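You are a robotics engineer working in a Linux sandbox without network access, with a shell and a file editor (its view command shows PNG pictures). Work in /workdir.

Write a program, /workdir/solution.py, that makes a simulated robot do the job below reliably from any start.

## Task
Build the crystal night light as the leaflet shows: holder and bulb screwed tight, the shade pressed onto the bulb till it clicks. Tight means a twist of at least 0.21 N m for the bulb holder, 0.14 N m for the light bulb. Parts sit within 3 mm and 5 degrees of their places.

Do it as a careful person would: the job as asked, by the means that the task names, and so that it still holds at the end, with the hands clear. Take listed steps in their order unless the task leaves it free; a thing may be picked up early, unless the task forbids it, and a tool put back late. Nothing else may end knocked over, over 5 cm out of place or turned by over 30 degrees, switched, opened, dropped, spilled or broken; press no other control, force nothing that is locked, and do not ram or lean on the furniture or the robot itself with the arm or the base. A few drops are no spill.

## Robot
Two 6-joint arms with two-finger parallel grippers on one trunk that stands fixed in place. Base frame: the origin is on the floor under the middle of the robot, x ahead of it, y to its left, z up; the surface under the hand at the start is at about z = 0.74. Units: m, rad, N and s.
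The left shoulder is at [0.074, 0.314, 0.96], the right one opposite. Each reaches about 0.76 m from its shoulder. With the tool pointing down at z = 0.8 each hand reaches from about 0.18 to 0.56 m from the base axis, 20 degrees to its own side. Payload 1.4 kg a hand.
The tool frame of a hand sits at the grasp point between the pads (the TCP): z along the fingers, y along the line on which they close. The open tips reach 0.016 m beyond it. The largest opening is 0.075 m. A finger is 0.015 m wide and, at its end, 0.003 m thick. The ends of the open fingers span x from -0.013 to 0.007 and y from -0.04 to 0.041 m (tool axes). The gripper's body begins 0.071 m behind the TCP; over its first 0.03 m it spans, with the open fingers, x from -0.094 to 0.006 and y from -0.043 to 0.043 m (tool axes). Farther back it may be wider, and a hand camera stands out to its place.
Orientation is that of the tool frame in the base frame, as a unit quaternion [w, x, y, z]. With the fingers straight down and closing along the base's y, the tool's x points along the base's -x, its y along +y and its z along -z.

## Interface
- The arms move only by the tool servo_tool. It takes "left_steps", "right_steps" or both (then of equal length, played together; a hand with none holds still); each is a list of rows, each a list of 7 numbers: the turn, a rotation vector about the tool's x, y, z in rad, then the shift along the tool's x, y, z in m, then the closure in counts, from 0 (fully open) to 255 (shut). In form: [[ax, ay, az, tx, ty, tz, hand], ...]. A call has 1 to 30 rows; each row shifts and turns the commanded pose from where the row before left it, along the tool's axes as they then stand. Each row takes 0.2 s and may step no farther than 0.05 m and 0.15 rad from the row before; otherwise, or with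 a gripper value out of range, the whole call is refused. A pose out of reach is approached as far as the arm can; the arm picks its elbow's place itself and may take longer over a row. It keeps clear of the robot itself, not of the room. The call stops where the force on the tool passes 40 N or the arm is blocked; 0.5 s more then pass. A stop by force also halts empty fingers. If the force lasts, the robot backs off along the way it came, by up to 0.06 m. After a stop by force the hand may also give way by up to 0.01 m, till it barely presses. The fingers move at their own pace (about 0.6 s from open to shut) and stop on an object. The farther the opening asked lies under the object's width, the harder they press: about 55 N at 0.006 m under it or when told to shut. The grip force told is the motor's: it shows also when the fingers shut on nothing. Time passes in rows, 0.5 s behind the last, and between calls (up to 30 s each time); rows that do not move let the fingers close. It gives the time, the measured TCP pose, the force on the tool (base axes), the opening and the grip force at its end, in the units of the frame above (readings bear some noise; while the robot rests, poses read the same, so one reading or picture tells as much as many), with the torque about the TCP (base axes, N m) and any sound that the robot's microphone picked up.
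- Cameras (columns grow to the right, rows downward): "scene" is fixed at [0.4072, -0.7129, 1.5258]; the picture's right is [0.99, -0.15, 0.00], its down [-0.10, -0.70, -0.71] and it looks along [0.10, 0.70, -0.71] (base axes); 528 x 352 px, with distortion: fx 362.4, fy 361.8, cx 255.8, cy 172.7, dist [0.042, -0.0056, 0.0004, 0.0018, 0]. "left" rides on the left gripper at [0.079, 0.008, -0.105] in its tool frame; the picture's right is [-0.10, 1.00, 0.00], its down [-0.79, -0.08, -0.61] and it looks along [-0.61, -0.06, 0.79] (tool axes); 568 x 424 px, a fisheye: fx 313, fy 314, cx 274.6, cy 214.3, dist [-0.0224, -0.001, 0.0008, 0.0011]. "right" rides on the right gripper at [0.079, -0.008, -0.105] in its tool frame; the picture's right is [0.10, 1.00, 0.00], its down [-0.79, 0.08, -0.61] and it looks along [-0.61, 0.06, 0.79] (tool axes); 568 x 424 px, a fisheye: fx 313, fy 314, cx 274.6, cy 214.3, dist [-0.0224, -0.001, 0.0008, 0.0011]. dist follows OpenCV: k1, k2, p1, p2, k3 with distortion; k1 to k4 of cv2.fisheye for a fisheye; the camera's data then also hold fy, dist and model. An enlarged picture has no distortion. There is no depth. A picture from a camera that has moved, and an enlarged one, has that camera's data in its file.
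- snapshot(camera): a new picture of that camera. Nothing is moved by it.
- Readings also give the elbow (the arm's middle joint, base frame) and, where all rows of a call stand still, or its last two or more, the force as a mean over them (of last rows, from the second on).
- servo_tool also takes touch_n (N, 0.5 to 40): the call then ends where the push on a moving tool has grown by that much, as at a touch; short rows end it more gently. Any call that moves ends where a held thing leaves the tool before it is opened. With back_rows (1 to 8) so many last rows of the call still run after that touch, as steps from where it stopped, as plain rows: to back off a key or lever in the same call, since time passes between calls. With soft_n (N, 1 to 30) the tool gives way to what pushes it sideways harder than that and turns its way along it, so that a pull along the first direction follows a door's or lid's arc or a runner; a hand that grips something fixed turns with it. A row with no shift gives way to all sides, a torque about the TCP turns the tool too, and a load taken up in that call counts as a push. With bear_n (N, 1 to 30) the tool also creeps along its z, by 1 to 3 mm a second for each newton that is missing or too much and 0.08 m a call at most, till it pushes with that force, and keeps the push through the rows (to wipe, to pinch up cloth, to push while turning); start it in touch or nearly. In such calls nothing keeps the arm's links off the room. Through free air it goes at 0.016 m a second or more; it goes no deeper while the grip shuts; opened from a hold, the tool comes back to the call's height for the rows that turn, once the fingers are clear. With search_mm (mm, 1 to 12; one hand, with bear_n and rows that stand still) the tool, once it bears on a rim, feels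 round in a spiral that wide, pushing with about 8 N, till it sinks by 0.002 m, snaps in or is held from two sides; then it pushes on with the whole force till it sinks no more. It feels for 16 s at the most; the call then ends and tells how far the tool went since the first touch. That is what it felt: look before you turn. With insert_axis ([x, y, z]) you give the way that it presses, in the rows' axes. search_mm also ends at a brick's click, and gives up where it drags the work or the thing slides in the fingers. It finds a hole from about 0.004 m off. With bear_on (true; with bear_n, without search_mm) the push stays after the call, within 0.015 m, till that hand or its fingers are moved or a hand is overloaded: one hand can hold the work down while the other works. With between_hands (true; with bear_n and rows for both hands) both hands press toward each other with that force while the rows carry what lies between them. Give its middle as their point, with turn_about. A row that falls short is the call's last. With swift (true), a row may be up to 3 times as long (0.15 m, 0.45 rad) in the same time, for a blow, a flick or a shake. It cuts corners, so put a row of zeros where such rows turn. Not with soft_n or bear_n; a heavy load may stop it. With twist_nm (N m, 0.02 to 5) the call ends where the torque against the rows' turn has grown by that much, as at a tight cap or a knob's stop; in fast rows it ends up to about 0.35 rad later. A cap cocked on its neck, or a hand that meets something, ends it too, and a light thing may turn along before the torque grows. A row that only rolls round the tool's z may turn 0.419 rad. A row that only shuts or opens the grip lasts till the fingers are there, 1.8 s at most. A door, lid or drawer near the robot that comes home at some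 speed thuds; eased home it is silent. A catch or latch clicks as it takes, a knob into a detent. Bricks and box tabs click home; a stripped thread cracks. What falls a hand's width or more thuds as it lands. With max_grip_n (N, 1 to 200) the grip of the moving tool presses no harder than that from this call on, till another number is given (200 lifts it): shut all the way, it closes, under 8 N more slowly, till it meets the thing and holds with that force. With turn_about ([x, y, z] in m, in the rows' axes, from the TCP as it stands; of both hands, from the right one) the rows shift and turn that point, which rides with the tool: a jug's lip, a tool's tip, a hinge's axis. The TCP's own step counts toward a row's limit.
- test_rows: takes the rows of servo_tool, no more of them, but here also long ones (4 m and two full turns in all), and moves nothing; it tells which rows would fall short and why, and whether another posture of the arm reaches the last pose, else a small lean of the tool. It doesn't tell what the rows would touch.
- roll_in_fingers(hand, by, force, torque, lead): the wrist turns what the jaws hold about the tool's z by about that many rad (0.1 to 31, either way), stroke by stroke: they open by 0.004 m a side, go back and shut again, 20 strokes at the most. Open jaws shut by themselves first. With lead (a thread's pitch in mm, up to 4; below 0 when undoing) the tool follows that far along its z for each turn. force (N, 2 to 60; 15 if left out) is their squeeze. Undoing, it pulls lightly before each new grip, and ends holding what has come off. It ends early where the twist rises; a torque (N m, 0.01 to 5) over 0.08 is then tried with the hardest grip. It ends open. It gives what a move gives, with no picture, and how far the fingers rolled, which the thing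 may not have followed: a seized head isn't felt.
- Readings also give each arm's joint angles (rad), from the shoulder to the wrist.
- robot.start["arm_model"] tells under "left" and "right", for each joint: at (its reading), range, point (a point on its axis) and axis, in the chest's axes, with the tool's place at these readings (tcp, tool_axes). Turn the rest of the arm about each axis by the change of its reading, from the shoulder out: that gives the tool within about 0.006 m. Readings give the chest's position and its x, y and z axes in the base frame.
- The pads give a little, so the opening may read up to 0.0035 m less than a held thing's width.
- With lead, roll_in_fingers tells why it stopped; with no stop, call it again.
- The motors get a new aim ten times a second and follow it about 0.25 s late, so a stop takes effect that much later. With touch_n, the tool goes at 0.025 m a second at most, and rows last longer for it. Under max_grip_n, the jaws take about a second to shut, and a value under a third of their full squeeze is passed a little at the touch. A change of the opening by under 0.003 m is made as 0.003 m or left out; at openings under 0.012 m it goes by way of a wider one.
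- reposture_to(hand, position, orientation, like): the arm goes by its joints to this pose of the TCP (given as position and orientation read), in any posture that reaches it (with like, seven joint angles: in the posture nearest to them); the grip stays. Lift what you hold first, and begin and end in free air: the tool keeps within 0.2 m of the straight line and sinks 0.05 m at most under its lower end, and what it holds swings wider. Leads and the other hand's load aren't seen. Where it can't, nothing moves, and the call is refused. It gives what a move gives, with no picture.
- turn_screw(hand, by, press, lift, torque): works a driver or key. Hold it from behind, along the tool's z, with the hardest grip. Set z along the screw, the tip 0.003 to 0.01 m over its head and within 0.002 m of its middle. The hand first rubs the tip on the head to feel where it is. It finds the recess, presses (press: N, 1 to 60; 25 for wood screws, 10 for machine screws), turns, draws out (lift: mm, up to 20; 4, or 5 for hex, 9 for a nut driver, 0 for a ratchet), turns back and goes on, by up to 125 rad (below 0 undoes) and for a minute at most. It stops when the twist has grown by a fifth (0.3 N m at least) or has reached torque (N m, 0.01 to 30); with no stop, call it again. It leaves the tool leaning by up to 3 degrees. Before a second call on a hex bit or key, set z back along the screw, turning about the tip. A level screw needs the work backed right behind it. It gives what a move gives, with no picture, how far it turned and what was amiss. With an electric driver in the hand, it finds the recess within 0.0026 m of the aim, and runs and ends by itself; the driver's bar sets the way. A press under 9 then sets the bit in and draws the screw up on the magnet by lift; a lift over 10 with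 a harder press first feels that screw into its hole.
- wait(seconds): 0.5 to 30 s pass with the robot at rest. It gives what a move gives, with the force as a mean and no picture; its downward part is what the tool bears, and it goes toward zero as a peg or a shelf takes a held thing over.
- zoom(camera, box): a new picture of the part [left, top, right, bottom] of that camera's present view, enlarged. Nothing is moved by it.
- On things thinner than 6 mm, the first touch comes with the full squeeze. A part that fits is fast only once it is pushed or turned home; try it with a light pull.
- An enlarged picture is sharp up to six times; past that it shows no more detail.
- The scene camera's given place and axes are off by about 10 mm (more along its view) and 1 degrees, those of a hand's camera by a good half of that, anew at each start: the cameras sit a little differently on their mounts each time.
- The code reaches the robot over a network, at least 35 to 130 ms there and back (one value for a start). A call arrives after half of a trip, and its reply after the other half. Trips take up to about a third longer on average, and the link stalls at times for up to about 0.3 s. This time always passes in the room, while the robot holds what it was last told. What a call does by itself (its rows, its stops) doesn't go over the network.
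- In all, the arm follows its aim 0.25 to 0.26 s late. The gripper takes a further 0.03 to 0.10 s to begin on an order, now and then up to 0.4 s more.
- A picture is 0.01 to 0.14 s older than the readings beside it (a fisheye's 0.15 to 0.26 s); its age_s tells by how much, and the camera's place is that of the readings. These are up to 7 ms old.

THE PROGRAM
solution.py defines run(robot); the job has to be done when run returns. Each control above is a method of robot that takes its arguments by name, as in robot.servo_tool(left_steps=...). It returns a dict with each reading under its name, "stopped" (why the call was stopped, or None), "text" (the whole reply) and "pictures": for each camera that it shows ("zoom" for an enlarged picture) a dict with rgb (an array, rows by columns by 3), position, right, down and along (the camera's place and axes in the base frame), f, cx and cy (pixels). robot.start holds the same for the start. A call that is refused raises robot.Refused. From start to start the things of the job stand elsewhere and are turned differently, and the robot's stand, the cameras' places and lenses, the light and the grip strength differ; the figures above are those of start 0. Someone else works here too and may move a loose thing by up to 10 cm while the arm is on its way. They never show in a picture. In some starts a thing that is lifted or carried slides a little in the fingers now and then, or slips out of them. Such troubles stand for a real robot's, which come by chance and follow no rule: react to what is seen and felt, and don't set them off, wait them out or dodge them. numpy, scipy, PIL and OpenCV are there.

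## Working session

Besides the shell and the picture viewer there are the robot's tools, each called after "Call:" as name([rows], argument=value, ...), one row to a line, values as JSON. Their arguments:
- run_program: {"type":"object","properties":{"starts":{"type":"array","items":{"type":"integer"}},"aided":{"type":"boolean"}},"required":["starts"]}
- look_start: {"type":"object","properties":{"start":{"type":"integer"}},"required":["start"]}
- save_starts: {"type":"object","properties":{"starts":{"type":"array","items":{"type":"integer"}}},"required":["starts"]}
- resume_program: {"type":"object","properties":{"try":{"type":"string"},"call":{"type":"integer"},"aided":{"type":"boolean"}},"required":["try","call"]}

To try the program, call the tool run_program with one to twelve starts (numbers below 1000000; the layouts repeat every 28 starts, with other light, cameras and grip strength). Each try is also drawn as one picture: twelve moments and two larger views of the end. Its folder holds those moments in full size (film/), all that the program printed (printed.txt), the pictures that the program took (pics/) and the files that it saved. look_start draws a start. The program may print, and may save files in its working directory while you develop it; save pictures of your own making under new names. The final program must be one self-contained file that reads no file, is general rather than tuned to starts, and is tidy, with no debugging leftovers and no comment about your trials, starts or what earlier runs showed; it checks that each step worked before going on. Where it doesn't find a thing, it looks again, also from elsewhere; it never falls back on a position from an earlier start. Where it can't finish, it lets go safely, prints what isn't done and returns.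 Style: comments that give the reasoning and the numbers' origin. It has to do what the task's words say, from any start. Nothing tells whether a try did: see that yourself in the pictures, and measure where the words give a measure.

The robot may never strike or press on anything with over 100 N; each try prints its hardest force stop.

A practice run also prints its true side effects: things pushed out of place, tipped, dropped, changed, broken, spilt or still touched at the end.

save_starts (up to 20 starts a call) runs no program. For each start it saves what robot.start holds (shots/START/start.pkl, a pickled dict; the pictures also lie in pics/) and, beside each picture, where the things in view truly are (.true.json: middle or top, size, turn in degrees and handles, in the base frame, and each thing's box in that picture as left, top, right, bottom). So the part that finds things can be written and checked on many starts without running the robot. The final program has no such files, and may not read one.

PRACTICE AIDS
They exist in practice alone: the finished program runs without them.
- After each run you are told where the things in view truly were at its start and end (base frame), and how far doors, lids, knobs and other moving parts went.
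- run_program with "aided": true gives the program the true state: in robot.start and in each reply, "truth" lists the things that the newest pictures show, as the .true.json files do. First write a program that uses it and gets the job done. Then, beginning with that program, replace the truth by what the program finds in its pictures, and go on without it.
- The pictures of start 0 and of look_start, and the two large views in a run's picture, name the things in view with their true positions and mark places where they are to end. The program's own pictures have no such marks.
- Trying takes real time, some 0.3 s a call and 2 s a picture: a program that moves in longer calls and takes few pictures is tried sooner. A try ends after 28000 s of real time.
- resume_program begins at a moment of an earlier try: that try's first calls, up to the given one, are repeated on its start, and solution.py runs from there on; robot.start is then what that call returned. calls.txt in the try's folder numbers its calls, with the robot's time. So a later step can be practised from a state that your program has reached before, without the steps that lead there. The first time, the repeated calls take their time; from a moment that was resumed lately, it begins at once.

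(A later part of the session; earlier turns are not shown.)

```bash
cd /workdir && cat src/d_kin.py src/e_room.py
```

```text
# ----------------------------------------------------------------------------------------------
# Kinematics.  The figures are the left arm's model from robot.start["arm_model"], turned back to
# zero readings; the right arm is its mirror image.
# ----------------------------------------------------------------------------------------------
JOINT_POINTS = np.array([[0.06, 0.3, 0.9191], [0.08, 0.3, 0.96], [0.08, 0.3, 1.224],
                         [0.02, 0.3, 1.469], [-0.0195, 0.3, 1.543], [0.02, 0.2648, 1.543]])
JOINT_AXES = np.array([[0, 0, -1.0], [0, 1, 0], [0, 1, 0], [0, 1, 0], [-1, 0, 0], [0, 1, 0]])
TCP_AT_ZERO = np.array([0.064, 0.1338, 1.543])
TOOL_AT_ZERO = np.array([[1.0, 0, 0], [0, 0, -1], [0, 1, 0]])
JOINT_LOW = np.array([-2.583, -1.536, 0.035, -1.536, 0.035, -2.059])
JOINT_HIGH = np.array([3.019, 2.059, 3.054, 1.536, 3.107, 2.059])
MIRROR = {"left": np.array([1.0, 1, 1]), "right": np.array([1.0, -1, 1])}
SKEW = np.array([np.cross(np.eye(3), a) for a in JOINT_AXES])


def forward(q, side):
    """TCP, tool axes and joint points for one set of joint angles or for many."""
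    q = np.asarray(q, float)
    rot = np.broadcast_to(np.eye(3), q.shape[:-1] + (3, 3))
    shift = np.zeros(q.shape[:-1] + (3,))
    points = []
    for i, (at, k) in enumerate(zip(JOINT_POINTS, SKEW)):
        points.append(rot @ at + shift)
        t = q[..., i, None, None]
        rot = rot @ (np.eye(3) + np.sin(t) * k + (1 - np.cos(t)) * (k @ k))
        shift = points[-1] - rot @ at
    m = MIRROR[side]
    return (rot @ TCP_AT_ZERO + shift) * m, rot @ TOOL_AT_ZERO * np.outer(m, m), np.stack(points, -2) * m


def inverse(p, rot, side):
    """Joint angles with the elbow up, for one pose or for many; NaN beyond the arm's length."""
    m = MIRROR[side]
    p, rot = np.asarray(p) * m, rot * np.outer(m, m)
    wrist = p - 0.044 * rot[..., 0] - 0.1662 * rot[..., 2] - [0.06, 0.3, 0.96]
    base = np.arctan2(wrist[..., 1], wrist[..., 0])
    c, s = np.cos(base)[..., None], np.sin(base)[..., None]
    out, side_way, up = c * rot[..., 0, :] + s * rot[..., 1, :], c * rot[..., 1, :] - s * rot[..., 0, :], rot[..., 2, :]
    bend = np.arctan2(out[..., 2], up[..., 2]) % (2 * np.pi)
    x = np.hypot(wrist[..., 0], wrist[..., 1]) - 0.074 * np.sin(bend) - 0.02
    z = wrist[..., 2] - 0.074 * np.cos(bend)
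    upper, fore = 0.264, np.hypot(0.06, 0.245)
    cos_elbow = (x * x + z * z - upper ** 2 - fore ** 2) / (2 * upper * fore)
    elbow = np.where(np.abs(cos_elbow) < 0.96, np.arccos(np.clip(cos_elbow, -1, 1)), np.nan)
    q2 = np.arctan2(x, z) - np.arctan2(fore * np.sin(elbow), upper + fore * cos_elbow)
    q3 = elbow + np.arctan2(0.06, 0.245)
    level = np.cos(bend)[..., None] * out - np.sin(bend)[..., None] * up
    return np.stack([-base, q2, q3, bend - q2 - q3, np.arccos(np.clip(-side_way[..., 2], -1, 1)),
                     np.arctan2(level[..., 1], level[..., 0])], -1)


def joint_room(q):
    """Distance to the nearest joint stop (rad); negative where a pose is out of reach."""
    return np.nan_to_num(np.minimum(q - JOINT_LOW, JOINT_HIGH - q).min(-1), nan=-1.0)


def attitude(yaw, lean):
    """Tool axes: the fingers lean from straight down toward the heading yaw, the camera under them."""
    return turn(UP * yaw) @ np.diag([-1.0, 1, -1]) @ turn([0, -lean, 0])


def friction_lag(q):
    """How far each joint trails its command (rad).  The lag grows with the weight on the joint."""
    tcp, rot, points = forward(q, "left")
    out = np.stack([np.cos(q[..., 0]), -np.sin(q[..., 0]), 0 * q[..., 0]], -1)
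    hand = tcp - rot @ [0.044, 0, 0.1]
    shoulder = np.abs(np.sum((0.5 * hand + 0.5 * points[..., 2, :] - points[..., 1, :]) * out, -1))
    wrist = np.abs(np.sum((hand - points[..., 3, :]) * out, -1))
    one = np.ones_like(wrist)
    return np.stack([0.004 * one, 0.004 + 0.055 * shoulder, 0.016 * one, 0.010 + 0.2 * wrist,
                     0.012 * one, 0.010 * one], -1)


# ----------------------------------------------------------------------------------------------
# Calibration.  The readings come from the motors, so each arm is modelled with an offset at each
# joint, a shift of its base and an error in its camera's mount (15 numbers).  They are fitted to
# everything the camera has seen: things that stand still, the table's level and the fingertips.
# ----------------------------------------------------------------------------------------------
class Calibration:
    # Expected sizes of the errors, from the robot's description: 2 to 6 degrees and some
    # millimetres at the fingertips; 6 mm and 0.6 degrees at the camera.
    SPREAD = np.r_[np.array([1.0, 2, 2, 3.5, 3, 3]) * DEG, [0.007] * 3, [0.006] * 3, [0.7 * DEG] * 3]
    MIDDLE = np.array([0, 0.1, 1.9, 1.14, 1.57, 0])

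    def __init__(self, side, mount_place, mount_axes):
        self.side, self.mount_place, self.mount_axes = side, mount_place, mount_axes
        self.set(np.zeros(15))
        self.sightings, self.plumbs, self.tips = [], [], []

    def set(self, x):
        self.x = x
        self.shift = x[6:9] + forward(self.MIDDLE, self.side)[0] - forward(self.MIDDLE + x[:6], self.side)[0]
        self.eye, self.axes = self.mount_place + x[9:12], turn(x[12:]) @ self.mount_axes

    def tool(self, q):
        p, rot, _ = forward(q + self.x[:6], self.side)
        return p + self.shift, rot

    def joints(self, p, rot):
        return inverse(p - self.shift, rot, self.side) - self.x[:6]

    def camera(self, q):
        p, rot = self.tool(q)
        return p + rot @ self.eye, rot @ self.axes

    def readings(self, picture):
        """The joint readings behind a picture; its camera pose has more digits than they do."""
        rot = nearest_rotation(np.c_[picture["right"], picture["down"], picture["along"]]) @ self.mount_axes.T
        return inverse(picture["position"] - rot @ self.mount_place, rot, self.side)

    def note(self, view, fit, mark):
        """Files a sighting of a thing that stands at the same place as long as it has this mark."""
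        spread = np.linalg.inv(fit.info + np.diag([0.02 ** -2] * 3 + [0.1 ** -2] * 3))[:3, :3]
        d = fit.centre - view.eye
        # The joints' play leaves about 0.6 mm; an edge may lie 0.8 px off, which tells on the distance.
        far = 0.005 + 0.8 / (fit.shape.radius * view.scale(fit.centre))
        spread = spread + 0.0006 ** 2 * np.eye(3) + far ** 2 * np.outer(d, d)
        root = np.linalg.cholesky(np.linalg.inv(view.axes.T @ spread @ view.axes)).T
        self.sightings.append((view.q, view.axes.T @ d, root, mark))
        if fit.shape is FOOT:
            # The foot stands plumb, which tells how the camera is tilted.
            spread = np.linalg.inv(fit.info + np.diag([0.02 ** -2] * 3 + [0.1 ** -2] * 3))[3:, 3:]
            t = np.cross(np.eye(3), fit.axis) @ view.axes
            root = np.linalg.cholesky(np.linalg.inv(t.T @ spread @ t + 0.006 ** 2 * np.eye(3))).T
            self.plumbs.append((view.q, view.axes.T @ fit.axis, root))

    def solve(self):
        """Refits the model; gives the place of each mark.  A mark is (number, height, its doubt)."""
        q, seen, root, marks = zip(*self.sightings)
        q, seen, root = np.array(q), np.array(seen), np.array(root)
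        names = sorted(set(marks))
        index = np.array([names.index(m) for m in marks])
        height, doubt = np.array([m[1:] for m in names]).T
        plumb_q, plumb, plumb_root = (np.array(a) for a in zip(*self.plumbs)) if self.plumbs else (q[:0], seen[:0], root[:0])
        tip, tip_ray = (np.array(a) for a in zip(*self.tips)) if self.tips else (seen[:0], seen[:0])

        def misfit(x):
            self.set(x[:15])
            eye, axes = self.camera(q)
            places = x[15:].reshape(-1, 3)
            gap = np.einsum("nij,nj->ni", root, np.einsum("nji,nj->ni", axes, places[index] - eye) - seen)
            lean = np.einsum("nij,nj->ni", plumb_root, self.camera(plumb_q)[1][:, 2] - plumb)
            fingers = (unit((tip - self.eye) @ self.axes) - tip_ray) / 0.002
            soft = np.r_[gap.ravel(), lean.ravel(), (places[:, 2] - height) / doubt]
            return np.r_[soft / (1 + (soft / 2.5) ** 2) ** 0.3, fingers.ravel(), x[:15] / self.SPREAD]

        eye, axes = self.camera(q)
        guess = eye + np.einsum("nij,nj->ni", axes, seen)
        start = np.r_[self.x, np.concatenate([np.median(guess[index == i], 0) for i in range(len(names))])]
        result = least_squares(misfit, start, x_scale=np.r_[self.SPREAD, [0.005] * 3 * len(names)], max_nfev=25)
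        self.set(result.x[:15])
        return dict(zip(names, result.x[15:].reshape(-1, 3)))


# ----------------------------------------------------------------------------------------------
# The room: what stands where, and how near the hand comes to it
# ----------------------------------------------------------------------------------------------
TABLE = 0.74
BOARD = 0.008  # thickness of the two parts boards

# Each shape as rounded drums (radius, bottom, top, rounding; mm), for keeping clear of it.
SOLIDS = {
    COLLAR: [(17, -6, 6, 1)], LARGE_BALL: [(23, -23, 23, 23)], BEAD: [(12, -6, 6, 1)],
    SMALL_BALL: [(18.5, -18.5, 18.5, 18.5)], DISH: [(34, -11, -5, 1), (11, -11, 11, 0)],
    SLEEVE: [(11, -19, 19, 0)], HOLDER: [(15, -19, 19, 0)], BULB: [(20, -5, 35, 20), (8, -35, 0, 2)],
    FOOT: [(52, 0, 18, 2), (25, 0, 27, 5), (5, 0, 196, 0)],
    SHADE: [(62, -47, -10, 0), (52, -10, 30, 0), (6, 0, 47, 1)],
}


class Thing:
    def __init__(self, shape, centre, axis):
        self.shape, self.centre, self.axis = shape, np.array(centre, float), np.array(axis, float)
        self.mark = None

    def distance(self, points):
        rel = points - self.centre
        z = rel @ self.axis
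        r = np.sqrt(np.maximum(np.sum(rel * rel, -1) - z * z, 0))
        best = np.inf
        for radius, lo, hi, soft in np.array(SOLIDS[self.shape]) * 1e-3:
            a, b = r - radius + soft, np.abs(z - (lo + hi) / 2) - (hi - lo) / 2 + soft
            best = np.minimum(best, np.hypot(np.maximum(a, 0), np.maximum(b, 0)) + np.minimum(np.maximum(a, b), 0) - soft)
        return best


class Box:
    def __init__(self, centre, half, yaw=0.0):
        self.centre, self.half, self.axes = np.array(centre, float), np.array(half, float), turn(UP * yaw)

    def distance(self, points):
        d = np.abs((points - self.centre) @ self.axes) - self.half
        return np.linalg.norm(np.maximum(d, 0), axis=-1) + np.minimum(d.max(-1), 0)

    def outside(self, points):
        """Distance from its outline, seen from above; negative over it."""
        d = (np.abs((points - self.centre) @ self.axes) - self.half)[..., :2]
        return np.linalg.norm(np.maximum(d, 0), axis=-1) + np.minimum(d.max(-1), 0)


class Room:
    def __init__(self):
        self.things, self.boards, self.studs, self.walls = {}, [], [], []

    def level(self, point):
        """Height of the surface under a point."""
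        return TABLE + BOARD * any(b.outside(point) < 0 for b in self.boards)

    def floor_distance(self, points):
        return np.min([points[..., 2] - TABLE] + [b.distance(points) for b in self.boards], 0)

    def distance(self, points, skip=()):
        """Distance to all that stands on the table and the boards."""
        others = [t for s, t in self.things.items() if s not in skip] + self.studs + self.walls
        return np.min([np.ones(points.shape[:-1])] + [t.distance(points) for t in others], 0)


# The hand as spheres (x, y, z, radius; mm, tool axes).  A finger's y counts from its pad.
FINGER = np.array([(4.5, 1.5, 14.5, 1.5), (-4.5, 1.5, 14.5, 1.5), (4.5, 2, 6, 2.5), (-11, 2, 6, 2.5), (4, 3, -5, 3.5),
                   (-8, 3, -5, 3.5), (-20, 3, -5, 3.5), (2, 5, -20, 6), (-15, 5, -20, 6), (-32, 5, -20, 6),
                   (0, 10, -38, 10), (-28, 10, -38, 10), (-55, 10, -38, 10), (-3, 11, -56, 13),
                   (-42, 11, -56, 13), (-78, 11, -58, 13)]) * 1e-3
BODY = np.array([(x, y, -81, 16) for x in (-79, -56, -33, -9) for y in (-30, -10, 10, 30)]
                + [(-44, 0, -118, 40), (-44, 0, -160, 40), (20, 0, -118, 10), (45, 0, -118, 10),
                   (68, 0, -115, 12), (84, 0, -111, 19)]) * 1e-3
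TIPS = np.tile(np.arange(len(FINGER)) < 7, 2)  # the spheres that come near the surface in a grasp


def hand_spheres(opening):
    fingers = np.r_[FINGER, FINGER]
    fingers[:, 1] = (fingers[:, 1] + opening / 2) * np.repeat([1, -1], len(FINGER))
    return np.r_[fingers, BODY]
```

```bash
cd /workdir && cat src/f_arm.py src/g_job.py
```

```text
# ----------------------------------------------------------------------------------------------
# An arm with its gripper and camera
# ----------------------------------------------------------------------------------------------
class Trouble(Exception):
    """A step did not work; the caller may try again another way."""


class Hold:
    """A thing in the fingers, with its centre and axis in tool axes."""

    def __init__(self, thing, centre, axis):
        self.thing, self.centre, self.axis = thing, centre, axis


WIDEST = 0.075


class Arm:
    def __init__(self, robot, side, room):
        self.robot, self.side, self.room = robot, side, room
        self.read(robot.start)
        self.command = self.q.copy()
        self.closure, self.held, self.other = 0, None, None
        picture = robot.start["pictures"][side]
        p, rot, _ = forward(self.q, side)
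        axes = nearest_rotation(np.c_[picture["right"], picture["down"], picture["along"]])
        self.cal = Calibration(side, rot.T @ (picture["position"] - p), rot.T @ axes)
        self.lens = View(picture)

    def read(self, reply):
        self.reply = reply
        self.q = np.delete(reply[self.side + "_joint angles"], 2)  # the third reading is a dummy
        self.opening = reply[self.side + "_gripper_width"]

    def pose(self):
        return self.cal.tool(self.q)

    def reach(self, p, rot, room=0.04):
        q = self.cal.joints(p, rot)
        if np.any(joint_room(q) < room):
            raise Trouble("out of reach")
        return q

    # ---- moving ----
    def send(self, commands, rest=1, **options):
        """Plays joint commands as servo rows; tells whether all of them ran."""
        commands = [self.command] + list(commands) + [commands[-1] if len(commands) else self.command] * rest
        p, rot, _ = forward(commands, self.side)
        rows = [[*map(float, rotvec(rot[i].T @ rot[i + 1])), *map(float, rot[i].T @ (p[i + 1] - p[i])), self.closure]
                for i in range(len(p) - 1)]
        for i in range(0, len(rows), 30):
            self.read(self.robot.servo_tool(**{self.side + "_steps": rows[i:i + 30]}, **options))
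            if self.reply["stopped"] or any("out of reach" in key for key in self.reply):
                self.command = self.q.copy()
                return False
            self.command = commands[min(i + 30, len(rows))]
        return True

    def follow(self, path, step=0.04, swing_step=0.14, rest=1, **options):
        """Takes the joints along a path.  Each command leads its joint by the friction's lag."""
        at, lead, commands = self.q, self.command - self.q, [self.command]
        for q in path:
            move, lag = q - at, friction_lag(q)
            way = np.sign(move)
            sliding = (lead * way > 0.6 * lag) & (lead * way < 1.6 * lag + 0.004) & (np.abs(move) < 0.03)
            moves = np.abs(move) > 0.0015
            lead = np.where(moves & ~sliding, way * lag, lead)
            at = np.where(moves, q, at)
            commands.append(at + lead)
        fine = np.concatenate([np.linspace(a, b, 41)[1:] for a, b in zip(commands, commands[1:])] )
        fine = np.r_[[self.command], fine]
        p, rot, _ = forward(fine, self.side)
        turned = np.linalg.norm(np.diff(rot, axis=0), axis=(1, 2)) / np.sqrt(2)
        rows = np.r_[0, np.cumsum(np.maximum(np.linalg.norm(np.diff(p, axis=0), axis=1) / step, turned / swing_step) + 1e-9)]
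        marks = np.linspace(0, rows[-1], int(np.ceil(rows[-1])) + 1)[1:]
        return self.send(list(np.array([np.interp(marks, rows, j) for j in fine.T]).T), rest, **options)

    def straight(self, p, rot, pivot=np.zeros(3)):
        """Joint path on which the point pivot (tool axes) goes straight to its place at that pose."""
        p0, rot0 = self.pose()
        a, b, spin = p0 + rot0 @ pivot, p + rot @ pivot, rotvec(rot @ rot0.T)
        share = np.linspace(0, 1, 2 + int(max(norm(b - a) / 0.012, norm(spin) / 0.08)))[1:]
        rots = np.array([turn(s * spin) @ rot0 for s in share])
        return self.reach(a + share[:, None] * (b - a) - rots @ pivot, rots, 0.0)

    def line(self, p, rot=None, step=0.025, pivot=np.zeros(3), **options):
        return self.follow(self.straight(p, self.pose()[1] if rot is None else rot, pivot), step, **options)

    def settle(self, p, rot, within=0.001, tries=3):
        """Nudges the joints till the readings put the hand at that pose; gives the miss (m)."""
        goal = self.reach(p, rot, 0.0)
        for left in range(tries, -1, -1):
            now, axes = self.pose()
            miss = max(norm(now - p), 0.06 * norm(rotvec(axes.T @ rot)))
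            if miss < within or not left:
                return miss
            self.follow([goal], rest=1)

    def grip(self, opening, force=None):
        """Opens to that width or, given a force (N), shuts on what lies between the fingers."""
        self.closure = 255 if force else int(np.clip(round(255 * (1 - opening / WIDEST)), 0, 255))
        self.send([], rest=1, **({"max_grip_n": force} if force else {}))

    # ---- keeping clear ----
    def spheres(self, q, opening=None, load=True):
        """Centres and radii of the spheres that cover the hand, its load, wrist and forearm."""
        p, rot, joints = forward(q + self.cal.x[:6], self.side)
        hand = hand_spheres(self.opening if opening is None else opening)
        if self.held and load:
            hold, shape = self.held, self.held.thing.shape
            e = np.array(across(hold.axis))
            for radius, lo, hi, soft in np.array(SOLIDS[shape]) * 1e-3:
                size = min(radius, (hi - lo) / 2)
                ring = np.r_[e, -e, (e + e[::-1] * [[1], [-1]]) * 0.707, -(e + e[::-1] * [[1], [-1]]) * 0.707]
                for z in (lo + size, hi - size):
                    hand = np.r_[hand, np.c_[hold.centre + z * hold.axis + ring * (radius - size), [size] * 8]]
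        centres = p[..., None, :] + np.einsum("...ij,nj->...ni", rot, hand[:, :3])
        share = np.array([0, 0.25, 0.5, 0.75])[:, None]
        links = np.concatenate([joints[..., 4:5, :], joints[..., 3:4, :] * (1 - share) + joints[..., 2:3, :] * share], -2)
        return np.concatenate([centres, links], -2) + self.cal.shift, np.r_[hand[:, 3], [0.04] * 5]

    def clearance(self, q, opening=None):
        centres, radii = self.spheres(q, opening)
        skip = [self.held.thing.shape] if self.held else []
        d = np.minimum(self.room.floor_distance(centres), self.room.distance(centres, skip))
        theirs, sizes = self.other.spheres(self.other.q)
        big = sizes > 0.012
        d = np.minimum(d, (np.linalg.norm(centres[..., None, :] - theirs[big], axis=-1) - sizes[big] - 0.015).min(-1))
        return (d - radii).min(-1)

    def route(self, goal, margin=0.03):
        """Joint waypoints to the goal that keep the margin, but for a cone round each end."""
        ends = np.array([self.q, goal])
        spare, (places, rots) = self.clearance(ends), self.cal.tool(ends)

        def shortfall(stops):
            q = np.concatenate([np.linspace(a, b, 3 + int(np.abs(b - a).max() / 0.06)) for a, b in zip(stops, stops[1:])])
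            away = np.linalg.norm(self.cal.tool(q)[0][:, None] - places, axis=2)
            return float(np.max(np.minimum(margin, (spare - 0.004 + 0.15 * away).min(1)) - self.clearance(q)))

        def raised(k):
            """The end itself, and poses over it that are in reach, leaning more where they must."""
            found = [[]]
            for height in (places[k][2] + 0.05, 0.9, 1.0, 1.08):
                for tip in (0.0, 0.3, 0.6):
                    q = self.cal.joints(np.r_[places[k][:2], height], rots[k] @ turn([0, -tip, 0]))
                    if height > places[k][2] + 0.02 and joint_room(q) > 0.05:
                        found.append([q])
                        break
            return found

        between = [[]] + [[self.cal.joints(np.array([0.06, 0.3 * MIRROR[self.side][1], z]) + 0.33 * leaning(np.pi / 2, -b), attitude(-b, 0.7))]
                          for z in (1.02, 1.12) for b in (ends[:, 0].mean() * MIRROR[self.side][1],)]
        ways = [[self.q] + a + m + b + [goal] for a in raised(0) for b in raised(1) for m in between]
        ways.sort(key=lambda w: np.abs(np.diff(w, axis=0) * [2, 2, 2, 1, 1, 0.5]).max(1).sum() + 0.1 * len(w))
        best, least = None, np.inf
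        for way in ways:
            short = shortfall(way)
            if short < least:
                best, least = way, short
            if least <= 0:
                break
        if least > 0.6 * margin:
            raise Trouble("no clear way")
        return best[1:]

    def travel(self, goal, step=0.04, rest=1):
        stops = self.route(goal)
        for q in stops:
            if not self.follow([q], step, rest=rest if q is stops[-1] else 0):
                raise Trouble("the arm was stopped on its way")

    # ---- seeing ----
    def view(self, picture):
        q = self.cal.readings(picture)
        view = View(picture, *self.cal.camera(q))
        view.q, view.opening = q, self.opening
        view.tool = self.cal.tool(q)
        return view

    def snapshot(self):
        return self.view(self.robot.snapshot(camera=self.side)["pictures"][self.side])

    def aim(self, points):
        """Where points lie in the camera's whole picture as the arm now stands."""
        self.lens.eye, self.lens.axes = self.cal.camera(self.q)
        return self.lens.project(points)

    def zoom(self, centre, radius):
        """An enlarged picture of the ball of that radius round the centre."""
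        u = self.aim(centre)
        if not self.lens.usable(u):
            raise Trouble("out of the camera's view")
        half = np.clip(radius * self.lens.scale(centre), 48, 200)  # 48 px is six times enlarged
        u = np.clip(u, half, self.lens.size - half)
        box = [int(x) for x in np.r_[np.round(u) - int(half), np.round(u) + int(half)]]
        return self.view(self.robot.zoom(camera=self.side, box=box)["pictures"]["zoom"])


# ----------------------------------------------------------------------------------------------
# The job
# ----------------------------------------------------------------------------------------------
class Grip:
    """How a part is taken: where on its axis (m), how wide it is there, how hard (N), and so on."""

    def __init__(self, places, width, force, leans, either_end=False):
        self.places, self.width, self.force, self.either_end = places, width, force, either_end
        self.leans = np.array(leans) * DEG


GRIPS = {
    COLLAR: Grip([-0.001], 0.034, 14, (15, 50)),
    LARGE_BALL: Grip([0.0], 0.046, 14, (15, 70), True),
    BEAD: Grip([0.0, 0.001], 0.024, 12, (15, 60), True),
    SMALL_BALL: Grip([0.0], 0.037, 12, (15, 70), True),
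    DISH: Grip([0.004], 0.022, 14, (20, 50)),
    SLEEVE: Grip([0.0, 0.008], 0.022, 12, (15, 80), True),
    HOLDER: Grip([0.002], 0.030, 15, (25, 90)),
    BULB: Grip([0.015], 0.040, 12, (25, 90)),
    SHADE: Grip([0.040], 0.011, 30, (40, 70)),
    FOOT: Grip([0.05, 0.07, 0.1], 0.010, 50, (0, 90)),
}
# Where on the pads (x, z) the part may sit, from the safest place to the very end of the fingers.
SEATS = np.array([(-0.002, 0, 0.002), (-0.001, 0, 0.006), (0.0, 0, 0.009), (0.001, 0, 0.011), (0.002, 0, 0.0125)])
STACK = [COLLAR, LARGE_BALL, BEAD, SMALL_BALL, DISH, SLEEVE]
DOME, ROD_TOP = 0.027, 0.196
ROD = Shape("rod", [(0, -60), (5, -60), (5, -11.9, 0.7), (4.9, -11.4), (4.9, -2.5), (3.95, 0, 1), (0, 0)])


class Grasp:
    def __init__(self, p, rot, opening, hold, cost):
        self.p, self.rot, self.opening, self.hold, self.cost = p, rot, opening, hold, cost


def lean_of(hold):
    """Angle between the part's axis and the fingers, positive away from the camera."""
    return float(np.arctan2(-hold.axis[0], -hold.axis[2]))


class Job:
    def __init__(self, robot):
        self.robot, self.room = robot, Room()
        self.left, self.right = Arm(robot, "left", self.room), Arm(robot, "right", self.room)
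        self.left.other, self.right.other = self.right, self.left
        self.marks = 0

    def say(self, *words):
        pass

    def show(self, view, fits, *words):
        pass

    # ---- looking ----
    def new_mark(self, thing):
        self.marks += 1
        if thing.shape is FOOT:
            thing.mark = (self.marks, TABLE, 0.0005)
        elif getattr(thing,'tilt',0)==0:
            thing.mark = (self.marks, self.room.level(thing.centre) + thing.shape.depth(thing.axis), 0.001)
        else:
            thing.mark = (self.marks, TABLE + BOARD / 2 + thing.shape.depth(thing.axis), 0.005)

    def match(self, view, shape, centre, axes, doubt, lean=0.15):
        """The best fit of a part that lies within doubt (m) of centre with one of those axes."""
        d = centre - view.eye
        steps = int(doubt / norm(d) / 0.05 + 0.5)
        poses = [(centre + d * 0.05 * k, a) for k in sorted(range(-steps, steps + 1), key=abs) for a in axes]
        fits = [refine(view, f, max(doubt / 2, 0.002), lean) for f in search(view, shape, poses, doubt)]
        return max(fits, key=lambda f: f.score * min(1, f.shown / 0.6), default=Fit(shape, centre, axes[0]))

    def measure(self, arm, thing, doubt=0.008, least=0.45):
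        """Looks closely at a thing that stands about where it is believed to, and takes the new pose."""
        shape = thing.shape
        size = shape.radius if shape is FOOT else shape.reach
        view = arm.zoom(thing.centre, 1.1 * size + doubt)
        fit = self.match(view, shape, thing.centre, [thing.axis], doubt, 0.03 if shape is FOOT else 0.15)
        self.show(view, [fit], "measure", (fit.centre - thing.centre) * 1000, angle(fit.axis, thing.axis) / DEG)
        if fit.score < least or fit.shown < 0.4:
            raise Trouble("the %s is not where it was" % shape.name)
        arm.cal.note(view, fit, thing.mark)
        thing.centre = fit.centre
        if shape is not FOOT:
            thing.axis = fit.axis
        return fit

    def check_hold(self, arm, doubt=0.005):
        """Measures how the part sits in the fingers."""
        hold, (p, rot) = arm.held, arm.pose()
        shape = hold.thing.shape
        if abs(arm.opening - GRIPS[shape].width + 0.001) > 0.0035:
            raise Trouble("the %s is not in the fingers" % shape.name)
        view = arm.zoom(p + rot @ hold.centre, 1.1 * shape.reach + doubt)
        p, rot = view.tool
        axes = [rot @ turn([0, a, 0]) @ hold.axis for a in (0, -0.15, 0.15)]
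        fit = self.match(view, shape, p + rot @ hold.centre, axes, doubt)
        centre, axis = rot.T @ (fit.centre - p), rot.T @ fit.axis
        self.show(view, [fit], "hold", (centre - hold.centre) * 1000, angle(axis, hold.axis) / DEG, centre * 1000, axis)
        if fit.score < 0.4:
            raise Trouble("the %s is not seen in the fingers" % shape.name)
        hold.centre, hold.axis = centre, axis

    # ---- taking and putting down ----
    def grasps(self, arm, thing):
        """All the ways to take a thing that are in reach and clear of the rest, cheapest first."""
        shape, grip = thing.shape, GRIPS[thing.shape]
        opening = min(WIDEST, grip.width + 0.016)
        ends = [thing.axis, -thing.axis] if grip.either_end else [thing.axis]
        yaws = np.array([turn(UP * a) for a in np.arange(0, 360, 10) * DEG])
        leans = np.arange(-30, 121, 7.5) * DEG
        local = (yaws[:, None] @ np.array([attitude(0, a) for a in leans])).reshape(-1, 3, 3)
        rot = np.concatenate([np.c_[np.array(across(a)).T, a] @ local for a in ends])
        axis = np.repeat(ends, len(local), 0)
        keep = (rot[:, 2, 2] < 0.05) & (np.abs(rot[:, 2, 1]) < 0.3) & (joint_room(arm.cal.joints(thing.centre, rot)) > -0.1)
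        options = [(i, place, k) for i in np.flatnonzero(keep) for place in grip.places for k in range(len(SEATS))]
        if not options:
            return []
        i, place, k = (np.array(a) for a in zip(*options))
        rot, axis = rot[i], axis[i]
        p = thing.centre + axis * place[:, None] - np.einsum("nij,nj->ni", rot, SEATS[k])
        q = arm.cal.joints(p, rot)
        room = np.minimum(joint_room(q), joint_room(arm.cal.joints(p + 0.045 * UP, rot)))
        rot, axis, p, q, room, k = (a[room > 0.08] for a in (rot, axis, p, q, room, k))
        centres, radii = arm.spheres(q, opening, load=False)
        tips = np.r_[TIPS, np.zeros(len(radii) - len(TIPS), bool)]
        floor = self.room.floor_distance(centres) - radii
        others = self.room.distance(centres, [shape]) - radii
        itself = (thing.distance(centres) - radii).min(1)
        low, near, far = floor[:, tips].min(1), others[:, tips].min(1), np.minimum(floor, others)[:, ~tips].min(1)
        ok = (low > 0.0004) & (near > 0.001) & (far > 0.004) & (itself > 0.001)
        cost = (0.25 * k + np.clip(0.003 - low, 0, 1) * 300 + np.clip(0.006 - near, 0, 1) * 400 + np.clip(0.025 - far, 0, 1) * 100
                + np.clip(0.4 - room, 0, 1) * 4 + 4 * np.abs(rot[:, 2, 1]) + 0.3 * np.abs(q[:, 5])
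                + np.abs(np.arcsin(-rot[:, 2, 0]) - 0.55))
        return [Grasp(p[n], rot[n], opening, Hold(thing, rot[n].T @ (thing.centre - p[n]), rot[n].T @ axis[n]), cost[n])
                for n in np.argsort(cost) if ok[n]]

    def take(self, arm, grasp):
        """Goes over the thing, looks at it again, and grips it."""
        thing = grasp.hold.thing
        arm.closure = int(255 * (1 - grasp.opening / WIDEST))
        arm.travel(arm.reach(grasp.p + 0.045 * UP, grasp.rot), rest=2)
        sign = np.sign(thing.axis @ grasp.rot @ grasp.hold.axis)
        self.measure(arm, thing)
        rot = grasp.rot
        p = thing.centre - rot @ grasp.hold.centre
        arm.line(p + 0.012 * UP, rot)
        self.measure(arm, thing, 0.004)
        p = thing.centre - rot @ grasp.hold.centre
        arm.line(p, rot, 0.008)
        self.say("at grasp", arm.settle(p, rot) * 1000, (arm.pose()[0] - p) * 1000)
        arm.grip(0, GRIPS[thing.shape].force)
        p, rot = arm.pose()
        centre = rot.T @ (thing.centre - p)
        arm.held = Hold(thing, centre * [1, 0, 1], unit(rot.T @ thing.axis * sign * [1, 0, 1]))
        self.say("gripped", arm.opening, arm.reply[arm.side + "_grasp_force"], centre * 1000)

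    def lift(self, arm):
        p, rot = arm.pose()
        arm.line(p + 0.04 * UP, rot, rest=2)
        self.check_hold(arm)

    def posed(self, arm, hold, centre, yaw, lean=None):
        """Tool pose that holds the part upright at centre."""
        rot = attitude(yaw, lean_of(hold) if lean is None else lean)
        if lean is None:
            rot = swing(rot @ hold.axis, UP) @ rot
        return centre - rot @ hold.centre, rot

    def heading(self, arm, point):
        return float(np.arctan2(point[1] - 0.3 * MIRROR[arm.side][1], point[0] - 0.06))
```

```bash
cd /workdir && cat src/x2.py src/e6.py dev.py mont.py
```

```text
# ---- development harness ----
import pickle,time,traceback
np.set_printoptions(precision=2,suppress=True,linewidth=200)
F=open('log.txt','w');IMS=[];DATA=[]
SH={s.name:s for s in [COLLAR,LARGE_BALL,BEAD,SMALL_BALL,DISH,SLEEVE,HOLDER,BULB,FOOT,SHADE]}
def axes_all(tilts,step=20):
    return [leaning(t*DEG,a) for t in tilts for a in np.arange(0,2*np.pi,2*np.pi/max(1,int(360*np.sin(t*DEG)/step)))]
def fmt(w): return '%.4g'%w if isinstance(w,(float,np.floating)) else str(w)
class Dev(Job):
    def now(s): return max(s.left.reply['time'],s.right.reply['time'])
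    def say(s,*w): print('%.0f'%s.now(),*map(fmt,w),file=F,flush=True)
    def truth(s,*shapes):
        r=max((s.left.reply,s.right.reply),key=lambda r:r['time'])
        for t in r.get('truth',[]):
            if SH.get(t['name']) in shapes: s.say('   TRUTH',t['name'],t['centre'],'tilt',t['tilt'],'yaw',t['yaw'])
    def show(s,v,fits,*w):
        n=len(IMS);s.say('#%d'%n,*[f.shape.name[-6:]+' %.2f/%.2f'%(f.score,f.shown) for f in fits[:3]],*w)
        im=np.clip(v.rgb,0,255).astype(np.uint8).copy()
        DATA.append((n,w[0] if w else '',cv2.imencode('.png',im)[1],dict(f=v.f,c=v.c,k=v.k,eye=v.eye,axes=v.axes,q=v.q,tool=v.tool,opening=v.opening),[(f.shape.name,f.centre,f.axis,f.score) for f in fits]))
        for f,col in zip(fits,[(255,0,0),(0,255,0),(0,255,255),(255,0,255)]*9):
            for p in v.lines(f.shape,f.centre,f.axis,7/v.scale(f.centre))[3]:
                if np.abs(p).max()<5000: cv2.circle(im,tuple(int(x) for x in np.round(p*16)),14,col,-1,cv2.LINE_AA,4)
        cv2.putText(im,'%d %s %s'%(n,w[0] if w else '',' '.join('%.2f'%f.score for f in fits[:3])),(5,24),0,.8,(255,255,0),2,cv2.LINE_AA)
        os.makedirs('dbg',exist_ok=True);cv2.imwrite('d%03d.jpg'%n,im[...,::-1]);IMS.append(n)
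    def peek(s,arm,tag,c=None,r=.06): s.show(arm.snapshot() if c is None else arm.zoom(c,r),[],tag)
    def from_truth(s):
        T={t['name']:t for t in s.robot.start['truth']};s.T=T
        for n,t in T.items():
            c=np.array(t['centre'])
            if 'board' in n: s.room.boards.append(Box([*c[:2],.744],[.12,.13,.004],t['yaw']*DEG))
            if n in SH:
                if SH[n] is FOOT:c[2]=TABLE
                th=Thing(SH[n],c,UP);th.tilt=t['tilt'] if 4<t['tilt']<170 else 0
                if th.tilt: th.axis=leaning(th.tilt*DEG,0)
                s.new_mark(th);s.room.things[SH[n]]=th
    def tips(s,arm,views):
        v=views[0];img=np.percentile([x.rgb.mean(2) for x in views],75,axis=0).astype(np.float32)
        for sg in (-1,1):
            tip=np.array([.0062,sg*(arm.opening/2+.0016),.0151]);u=v.project(v.tool[0]+v.tool[1]@tip)
            x0,y0=(u-45).astype(int);w=cv2.resize(img[y0:y0+90,x0:x0+90],None,fx=4,fy=4,interpolation=cv2.INTER_CUBIC)
            lev=(np.percentile(w,3)+np.median(w[:60]))/2;n,lab,st,_=cv2.connectedComponentsWithStats((w<lev).astype(np.uint8))
            ys,xs=np.nonzero(lab==1+np.argmax(st[1:,4]));top=ys.min();px=np.array([x0+(xs[ys<top+6].mean()-1.5)/4,y0+(top-1.5)/4-.5])
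            arm.cal.tips.append((tip,v.axes.T@v.rays(px)));s.say('tip',px-u)
    def dev_survey(s,arm):
        m=MIRROR[arm.side];views=[];known=set();foot=s.room.things[FOOT]
        mine=[t for t in s.room.things.values() if t.shape is FOOT or (t.shape in STACK)==(arm.side=='left')]
        for i,(x,y,z,yaw,lean) in enumerate([(.26,.3,.99,0,0),(.42,.3,.98,0,5),(.38,.25,.98,70,0),(.36,.38,.98,-80,0),(.32,.15,.99,-45,10),(.3,.3,.9,-25,25),(.36,.36,.88,-60,35)]):
            try: arm.travel(arm.reach(np.array([x,y,z])*m,attitude(yaw*DEG*m[1],lean*DEG)),rest=2)
            except Trouble as e: s.say('skip',i,e);continue
            v=arm.snapshot();views.append(v);fits=[]
            for t in mine:
                if not v.usable(v.project(t.centre)) or v.covered(t.centre): continue
                A=axes_all([t.tilt],15) if t.tilt and t.shape not in known else [t.axis]
                f=s.match(v,t.shape,t.centre,A,.035 if i<2 else .015,.15)
                if f.score>.5 and f.shown>.6:
                    if t.tilt and t.shape not in known:
                        z=arm.zoom(f.centre,t.shape.reach*1.5);g=s.match(z,t.shape,f.centre,axes_all([t.tilt],8),.008);s.show(z,[g],'tilt');t.axis=g.axis;known.add(t.shape)
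                    arm.cal.note(v,f,t.mark);fits.append(f)
            s.show(v,fits,'survey')
            if i==2: s.tips(arm,views)
            if arm.cal.sightings:
                P=arm.cal.solve()
                for t in mine: t.centre=P.get(t.mark,t.centre)
            s.say(arm.cal.x[:6]/DEG,arm.cal.x[6:12]*1000,arm.cal.x[12:]/DEG)
        for t in mine: s.say(t.shape.name,(t.centre-s.T[t.shape.name]['centre'])*1000+[0,0,98*(t.shape is FOOT)])
    def park(s,arm):
        m=MIRROR[arm.side];arm.travel(arm.reach(np.array([.25,.52,1.0])*m,attitude(.8*m[1],.5)))
import os
def run(robot):
    j=Dev(robot)
    try: experiment(j)
    except Exception: print(traceback.format_exc()[-1500:],file=F,flush=True)
    pickle.dump(DATA,open('data.pkl','wb'))
def experiment(j):
    j.from_truth();L=j.left;j.park(j.right);j.dev_survey(L)
    foot=j.room.things[FOOT]
    for shape in STACK[:2]:
        t=j.room.things[shape];G=[g for g in j.grasps(L,t) if GRIPS[shape].leans[0]<lean_of(g.hold)<GRIPS[shape].leans[1]]
        g=G[0];j.say('grasp',len(G),g.cost,lean_of(g.hold)/DEG,g.hold.centre*1000)
        j.take(L,g);j.lift(L);j.truth(shape)
        tip=foot.centre+ROD_TOP*UP;yaw=j.heading(L,tip);h=L.held
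        L.travel(L.reach(*j.posed(L,h,tip+(.018-shape.bottom)*UP,yaw)),rest=2)
        for gap in (.015,.005,.003):
            j.check_hold(L)
            v=L.zoom(tip-.01*UP,.025);f=j.match(v,ROD,tip,[UP],.008,.02);j.show(v,[f],'rod',(f.centre-tip)*1000,f.axis);tip=f.centre
            p,rot=j.posed(L,h,tip+(gap-shape.bottom)*UP,yaw);L.line(p,rot,.008);j.say('settle',L.settle(p,rot,.0007)*1000);j.truth(shape,FOOT)
        for d in (.012,.03):
            p,rot=j.posed(L,h,tip+(-d-shape.bottom)*UP,yaw);L.line(p,rot,.005);j.say('in',(L.pose()[0]-p)*1000,L.reply['left_contact_force']);j.peek(L,'in',p,.045);j.truth(shape,FOOT)
        L.grip(0,6)
        c=L.pose()[0]+L.pose()[1]@h.centre;c[:2]=tip[:2]
        p,rot=j.posed(L,h,c,yaw,55*DEG);L.follow(L.straight(p,rot,h.centre),.02,.06);j.say('pivot',(L.pose()[0]-p)*1000);j.peek(L,'pivot',p,.045);j.truth(shape,FOOT)
        h.axis=rot.T@UP;j.check_hold(L)
        seat=TABLE+DOME+sum(s.top-s.bottom for s in STACK[:STACK.index(shape)])-shape.bottom
        for z in (.87,.83,seat+.004):
            c[2]=z;p,rot=j.posed(L,h,c,yaw,55*DEG);L.line(p,rot,.012);j.say('down',(L.pose()[0]-p)*1000,L.reply['left_contact_force'],L.clearance(L.q));j.peek(L,'down');j.truth(shape,FOOT)
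        L.grip(GRIPS[shape].width+.02);L.held=None;t.centre=np.r_[tip[:2],seat];t.axis=UP
        p,rot=L.pose();L.line(p-.05*unit(flat(rot[:,2]))+.02*UP);j.peek(L,'off');j.truth(shape,FOOT)
import pickle,glob,os,time,sys
for f in sorted(glob.glob('/workdir/src/[a-z]_*.py')): exec(open(f).read())
np.set_printoptions(precision=2,suppress=True,linewidth=170)
def draw(v,fits,text='',size=None,crop=None):
    im=np.clip(v.rgb,0,255).astype(np.uint8).copy()
    for f,col in zip(fits,[(255,0,0),(0,255,0),(0,255,255),(255,0,255)]*9):
        _,_,w,u,n=v.lines(f.shape,f.centre,f.axis,5/v.scale(f.centre))
        for p in u:
            if np.abs(p).max()<5000: cv2.circle(im,tuple(int(x) for x in np.round(p*16)),8,col,-1,cv2.LINE_AA,4)
    if crop:
        f=fits[0];c=v.project(f.centre);r=f.shape.reach*v.scale(f.centre)*crop
        k=(size or 400)/2/r;im=cv2.warpAffine(im,np.float32([[k,0,k*(r-c[0])],[0,k,k*(r-c[1])]]),(size or 400,)*2,flags=cv2.INTER_CUBIC)
    elif size: im=cv2.resize(im,(size,int(size*im.shape[0]/im.shape[1])),interpolation=cv2.INTER_AREA)
    for i,t in enumerate(text.split('\n')): cv2.putText(im,t,(3,12+13*i),0,.42,(255,255,0),1,cv2.LINE_AA)
    return im
def sheet(ims,out,cols):
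    h=max(i.shape[0] for i in ims);w=max(i.shape[1] for i in ims);M=np.zeros((h*((len(ims)+cols-1)//cols),w*cols,3),np.uint8)
    for k,i in enumerate(ims): M[k//cols*h:k//cols*h+i.shape[0],k%cols*w:k%cols*w+i.shape[1]]=i
    cv2.imwrite('/workdir/v/'+out,M[...,::-1])
SH={s.name:s for s in [COLLAR,LARGE_BALL,BEAD,SMALL_BALL,DISH,SLEEVE,HOLDER,BULB,FOOT,SHADE]}
def axes_all(tilts,step=20):
    return [leaning(t*DEG,a) for t in tilts for a in np.arange(0,2*np.pi,2*np.pi/max(1,int(360*np.sin(t*DEG)/step)))]
def load(run):
    out=[]
    for n,tag,png,d,fits in pickle.load(open(f'/workdir/runs/{run}/data.pkl','rb')):
        out.append((n,tag,png,d,fits))
    return out
def mkview(e):
    n,tag,png,d,fits=e
    pic=dict(rgb=cv2.imdecode(png,1),f=d['f'][0],fy=d['f'][1],cx=d['c'][0],cy=d['c'][1])
    if d['k'] is not None: pic.update(model='fisheye',dist=d['k'])
    v=View(pic,d['eye'],d['axes']);v.q,v.tool,v.opening=d['q'],d['tool'],d['opening'];return v
SH['rod']=ROD
import sys
from PIL import Image, ImageDraw
def mont(files,out,cols=2,scale=1.0,label=True):
    ims=[Image.open(f).convert('RGB') for f in files]
    w=int(max(i.width for i in ims)*scale);h=int(max(i.height for i in ims)*scale)
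    rows=(len(ims)+cols-1)//cols
    M=Image.new('RGB',(w*cols,h*rows))
    for k,(i,f) in enumerate(zip(ims,files)):
        i=i.resize((int(i.width*scale),int(i.height*scale)),Image.LANCZOS)
        if label: ImageDraw.Draw(i).text((3,3),'/'.join(f.split('/')[-3:]),fill=(255,255,0))
        M.paste(i,((k%cols)*w,(k//cols)*h))
    M.save(out)
if __name__=='__main__':
    mont(sys.argv[4:],sys.argv[1],int(sys.argv[2]),float(sys.argv[3]))
```

View /workdir/start0/pics/000_scene.png

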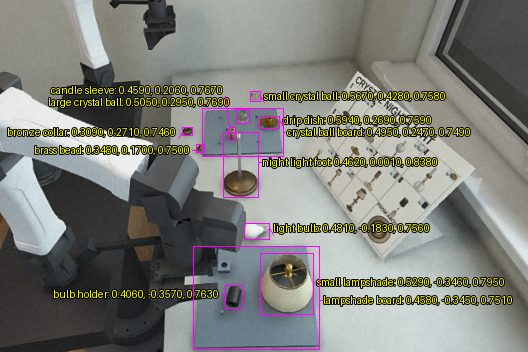

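```bash
cd /workdir && ls runs runs/010_start5 | head -80; cat t11.py; cat src/e7.py
```

```text
runs:
001_start0
003_start0
004_start0
004_start2
004_start4
005_start0
005_start3
006_start0
007_start0
008_start19
008_start5
009_start5
010_start14
010_start5

runs/010_start5:
calls.txt
d000.jpg
d001.jpg
d002.jpg
d003.jpg
d004.jpg
d005.jpg
d006.jpg
d007.jpg
d008.jpg
d009.jpg
d010.jpg
d011.jpg
d012.jpg
d013.jpg
d014.jpg
d015.jpg
d016.jpg
d017.jpg
d018.jpg
d019.jpg
d020.jpg
d021.jpg
d022.jpg
d023.jpg
d024.jpg
d025.jpg
d026.jpg
d027.jpg
d028.jpg
d029.jpg
d030.jpg
d031.jpg
d032.jpg
d033.jpg
d034.jpg
d035.jpg
d036.jpg
d037.jpg
d038.jpg
d039.jpg
d040.jpg
d041.jpg
d042.jpg
d043.jpg
d044.jpg
d045.jpg
d046.jpg
d047.jpg
d048.jpg
d049.jpg
d050.jpg
d051.jpg
d052.jpg
data.pkl
dbg
film
film.png
left.pkl
left_true.pkl
log.txt
pics
printed.txt
exec(open('dev.py').read())
for run in ['010_start5','010_start14']:
  D=load(run);cut=[e[0] for e in D if e[1]=='leaflet'][0]
  for side in ('left','right'):
    mp,mR,x0,_,_,tips,T=pickle.load(open(f'runs/{run}/{side}.pkl','rb'));cal=Calibration(side,mp,mR);O=[]
    for e in D:
        if (e[0]<cut)!=(side=='left') or not e[4] or e[1]=='rod': continue
        v=mkview(e)
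        for n,c,a,sc in e[4]:
            s=SH[n];f=max([refine(v,f) for f in search(v,s,[(c+(c-v.eye)*k,a) for k in(0,-.03,.03)],.005)],key=lambda f:f.score)
            if f.score<.55: continue
            t=np.array(T[n]['centre'])
            if s is FOOT:t[2]=.74
            O.append((v.q,t,v.axes.T@(f.centre-v.eye),n,v.k is None,v.axes.T@f.axis))
    q,t,d=(np.array([o[i] for o in O]) for i in range(3));wt=np.array([.3 if o[3] in('light bulb','small lampshade') else 1 for o in O])
    def res(x):
        cal.set(x);e,A=cal.camera(q);return np.r_[((unit(np.einsum('nji,nj->ni',A,t-e))-unit(d))*np.linalg.norm(d,axis=1)[:,None]/.0006*wt[:,None]).ravel(),x/cal.SPREAD]
    s=least_squares(res,np.zeros(15),loss='soft_l1');x=s.x;res(x);print(run,side,x[:6]/DEG,x[6:12]*1000,x[12:]/DEG,'rms',np.std(s.fun[:-15])*.73)
    print('   tips',[((unit((tp-cal.eye)@cal.axes)-r)*140).round(1) for tp,r in tips])
    e,A=cal.camera(q);P=e+np.einsum('nij,nj->ni',A,d)
    for n in sorted({o[3] for o in O}):
        i=[k for k,o in enumerate(O) if o[3]==n and o[4]]
        if i: print('  ',n[-8:],(np.linalg.norm(d[i],axis=1)/np.linalg.norm(t[i]-e[i],axis=1)-1)*100,np.mean(P[i]-t[i],0)*1000,np.array([angle(A[k]@O[k][5],UP)/DEG for k in i]).round(1))
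    pickle.dump(x,open(f'runs/{run}/{side}_true.pkl','wb'))
def experiment(j):
    j.from_truth();j.park(j.right)
    def look(A,c,yaw,lean,d):
        rot=attitude(j.heading(A,c)+yaw*DEG,lean*DEG);p=c-rot@(A.cal.eye+d*unit([-.5,0,.87]))
        q=A.reach(p,rot)
        if A.clearance(q)<.015: raise Trouble('near')
        A.travel(q,rest=2)
    for A in (j.left,j.right):
        j.dev_survey(A)
        for t in list(j.room.things.values()):
            if t.shape is not FOOT and (t.shape in STACK)!=(A is j.left): continue
            for yaw,lean in [(0,10),(50,25),(-50,35),(0,45)]+([(70,10),(-70,10)] if t.shape in (HOLDER,BULB) else []):
                try:
                    look(A,t.centre+.02*UP*(t.shape is FOOT),yaw,lean,.15+t.shape.radius*(3 if t.shape is FOOT else 1.5));j.measure(A,t,.006,.2)
                except Trouble as e: j.say(t.shape.name,yaw,lean,e)
        tip=j.room.things[FOOT].centre+ROD_TOP*UP
        for yaw,lean in [(0,35),(40,55)]:
            try: look(A,tip,yaw,lean,.17);v=A.zoom(tip-.01*UP,.02);f=j.match(v,ROD,tip,[UP],.008,.02);j.show(v,[f],'rod',(f.centre-tip)*1000,f.axis)
            except Trouble as e: j.say('rod',e)
        P=A.cal.solve();j.say(A.cal.x[:6]/DEG,A.cal.x[6:12]*1000,A.cal.x[12:]/DEG)
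        pickle.dump((A.cal.mount_place,A.cal.mount_axes,A.cal.x,A.cal.sightings,A.cal.plumbs,A.cal.tips,j.T),open(A.side+'.pkl','wb'))
        if A is j.left:
            try: look(A,np.array([.72,.1,.88]),0,45,.3);v=A.snapshot();j.show(v,[],'leaflet');j.peek(A,'leaflet',np.array([.72,.1,.88]),.15)
            except Trouble as e: j.say(e)
        j.park(A)
```

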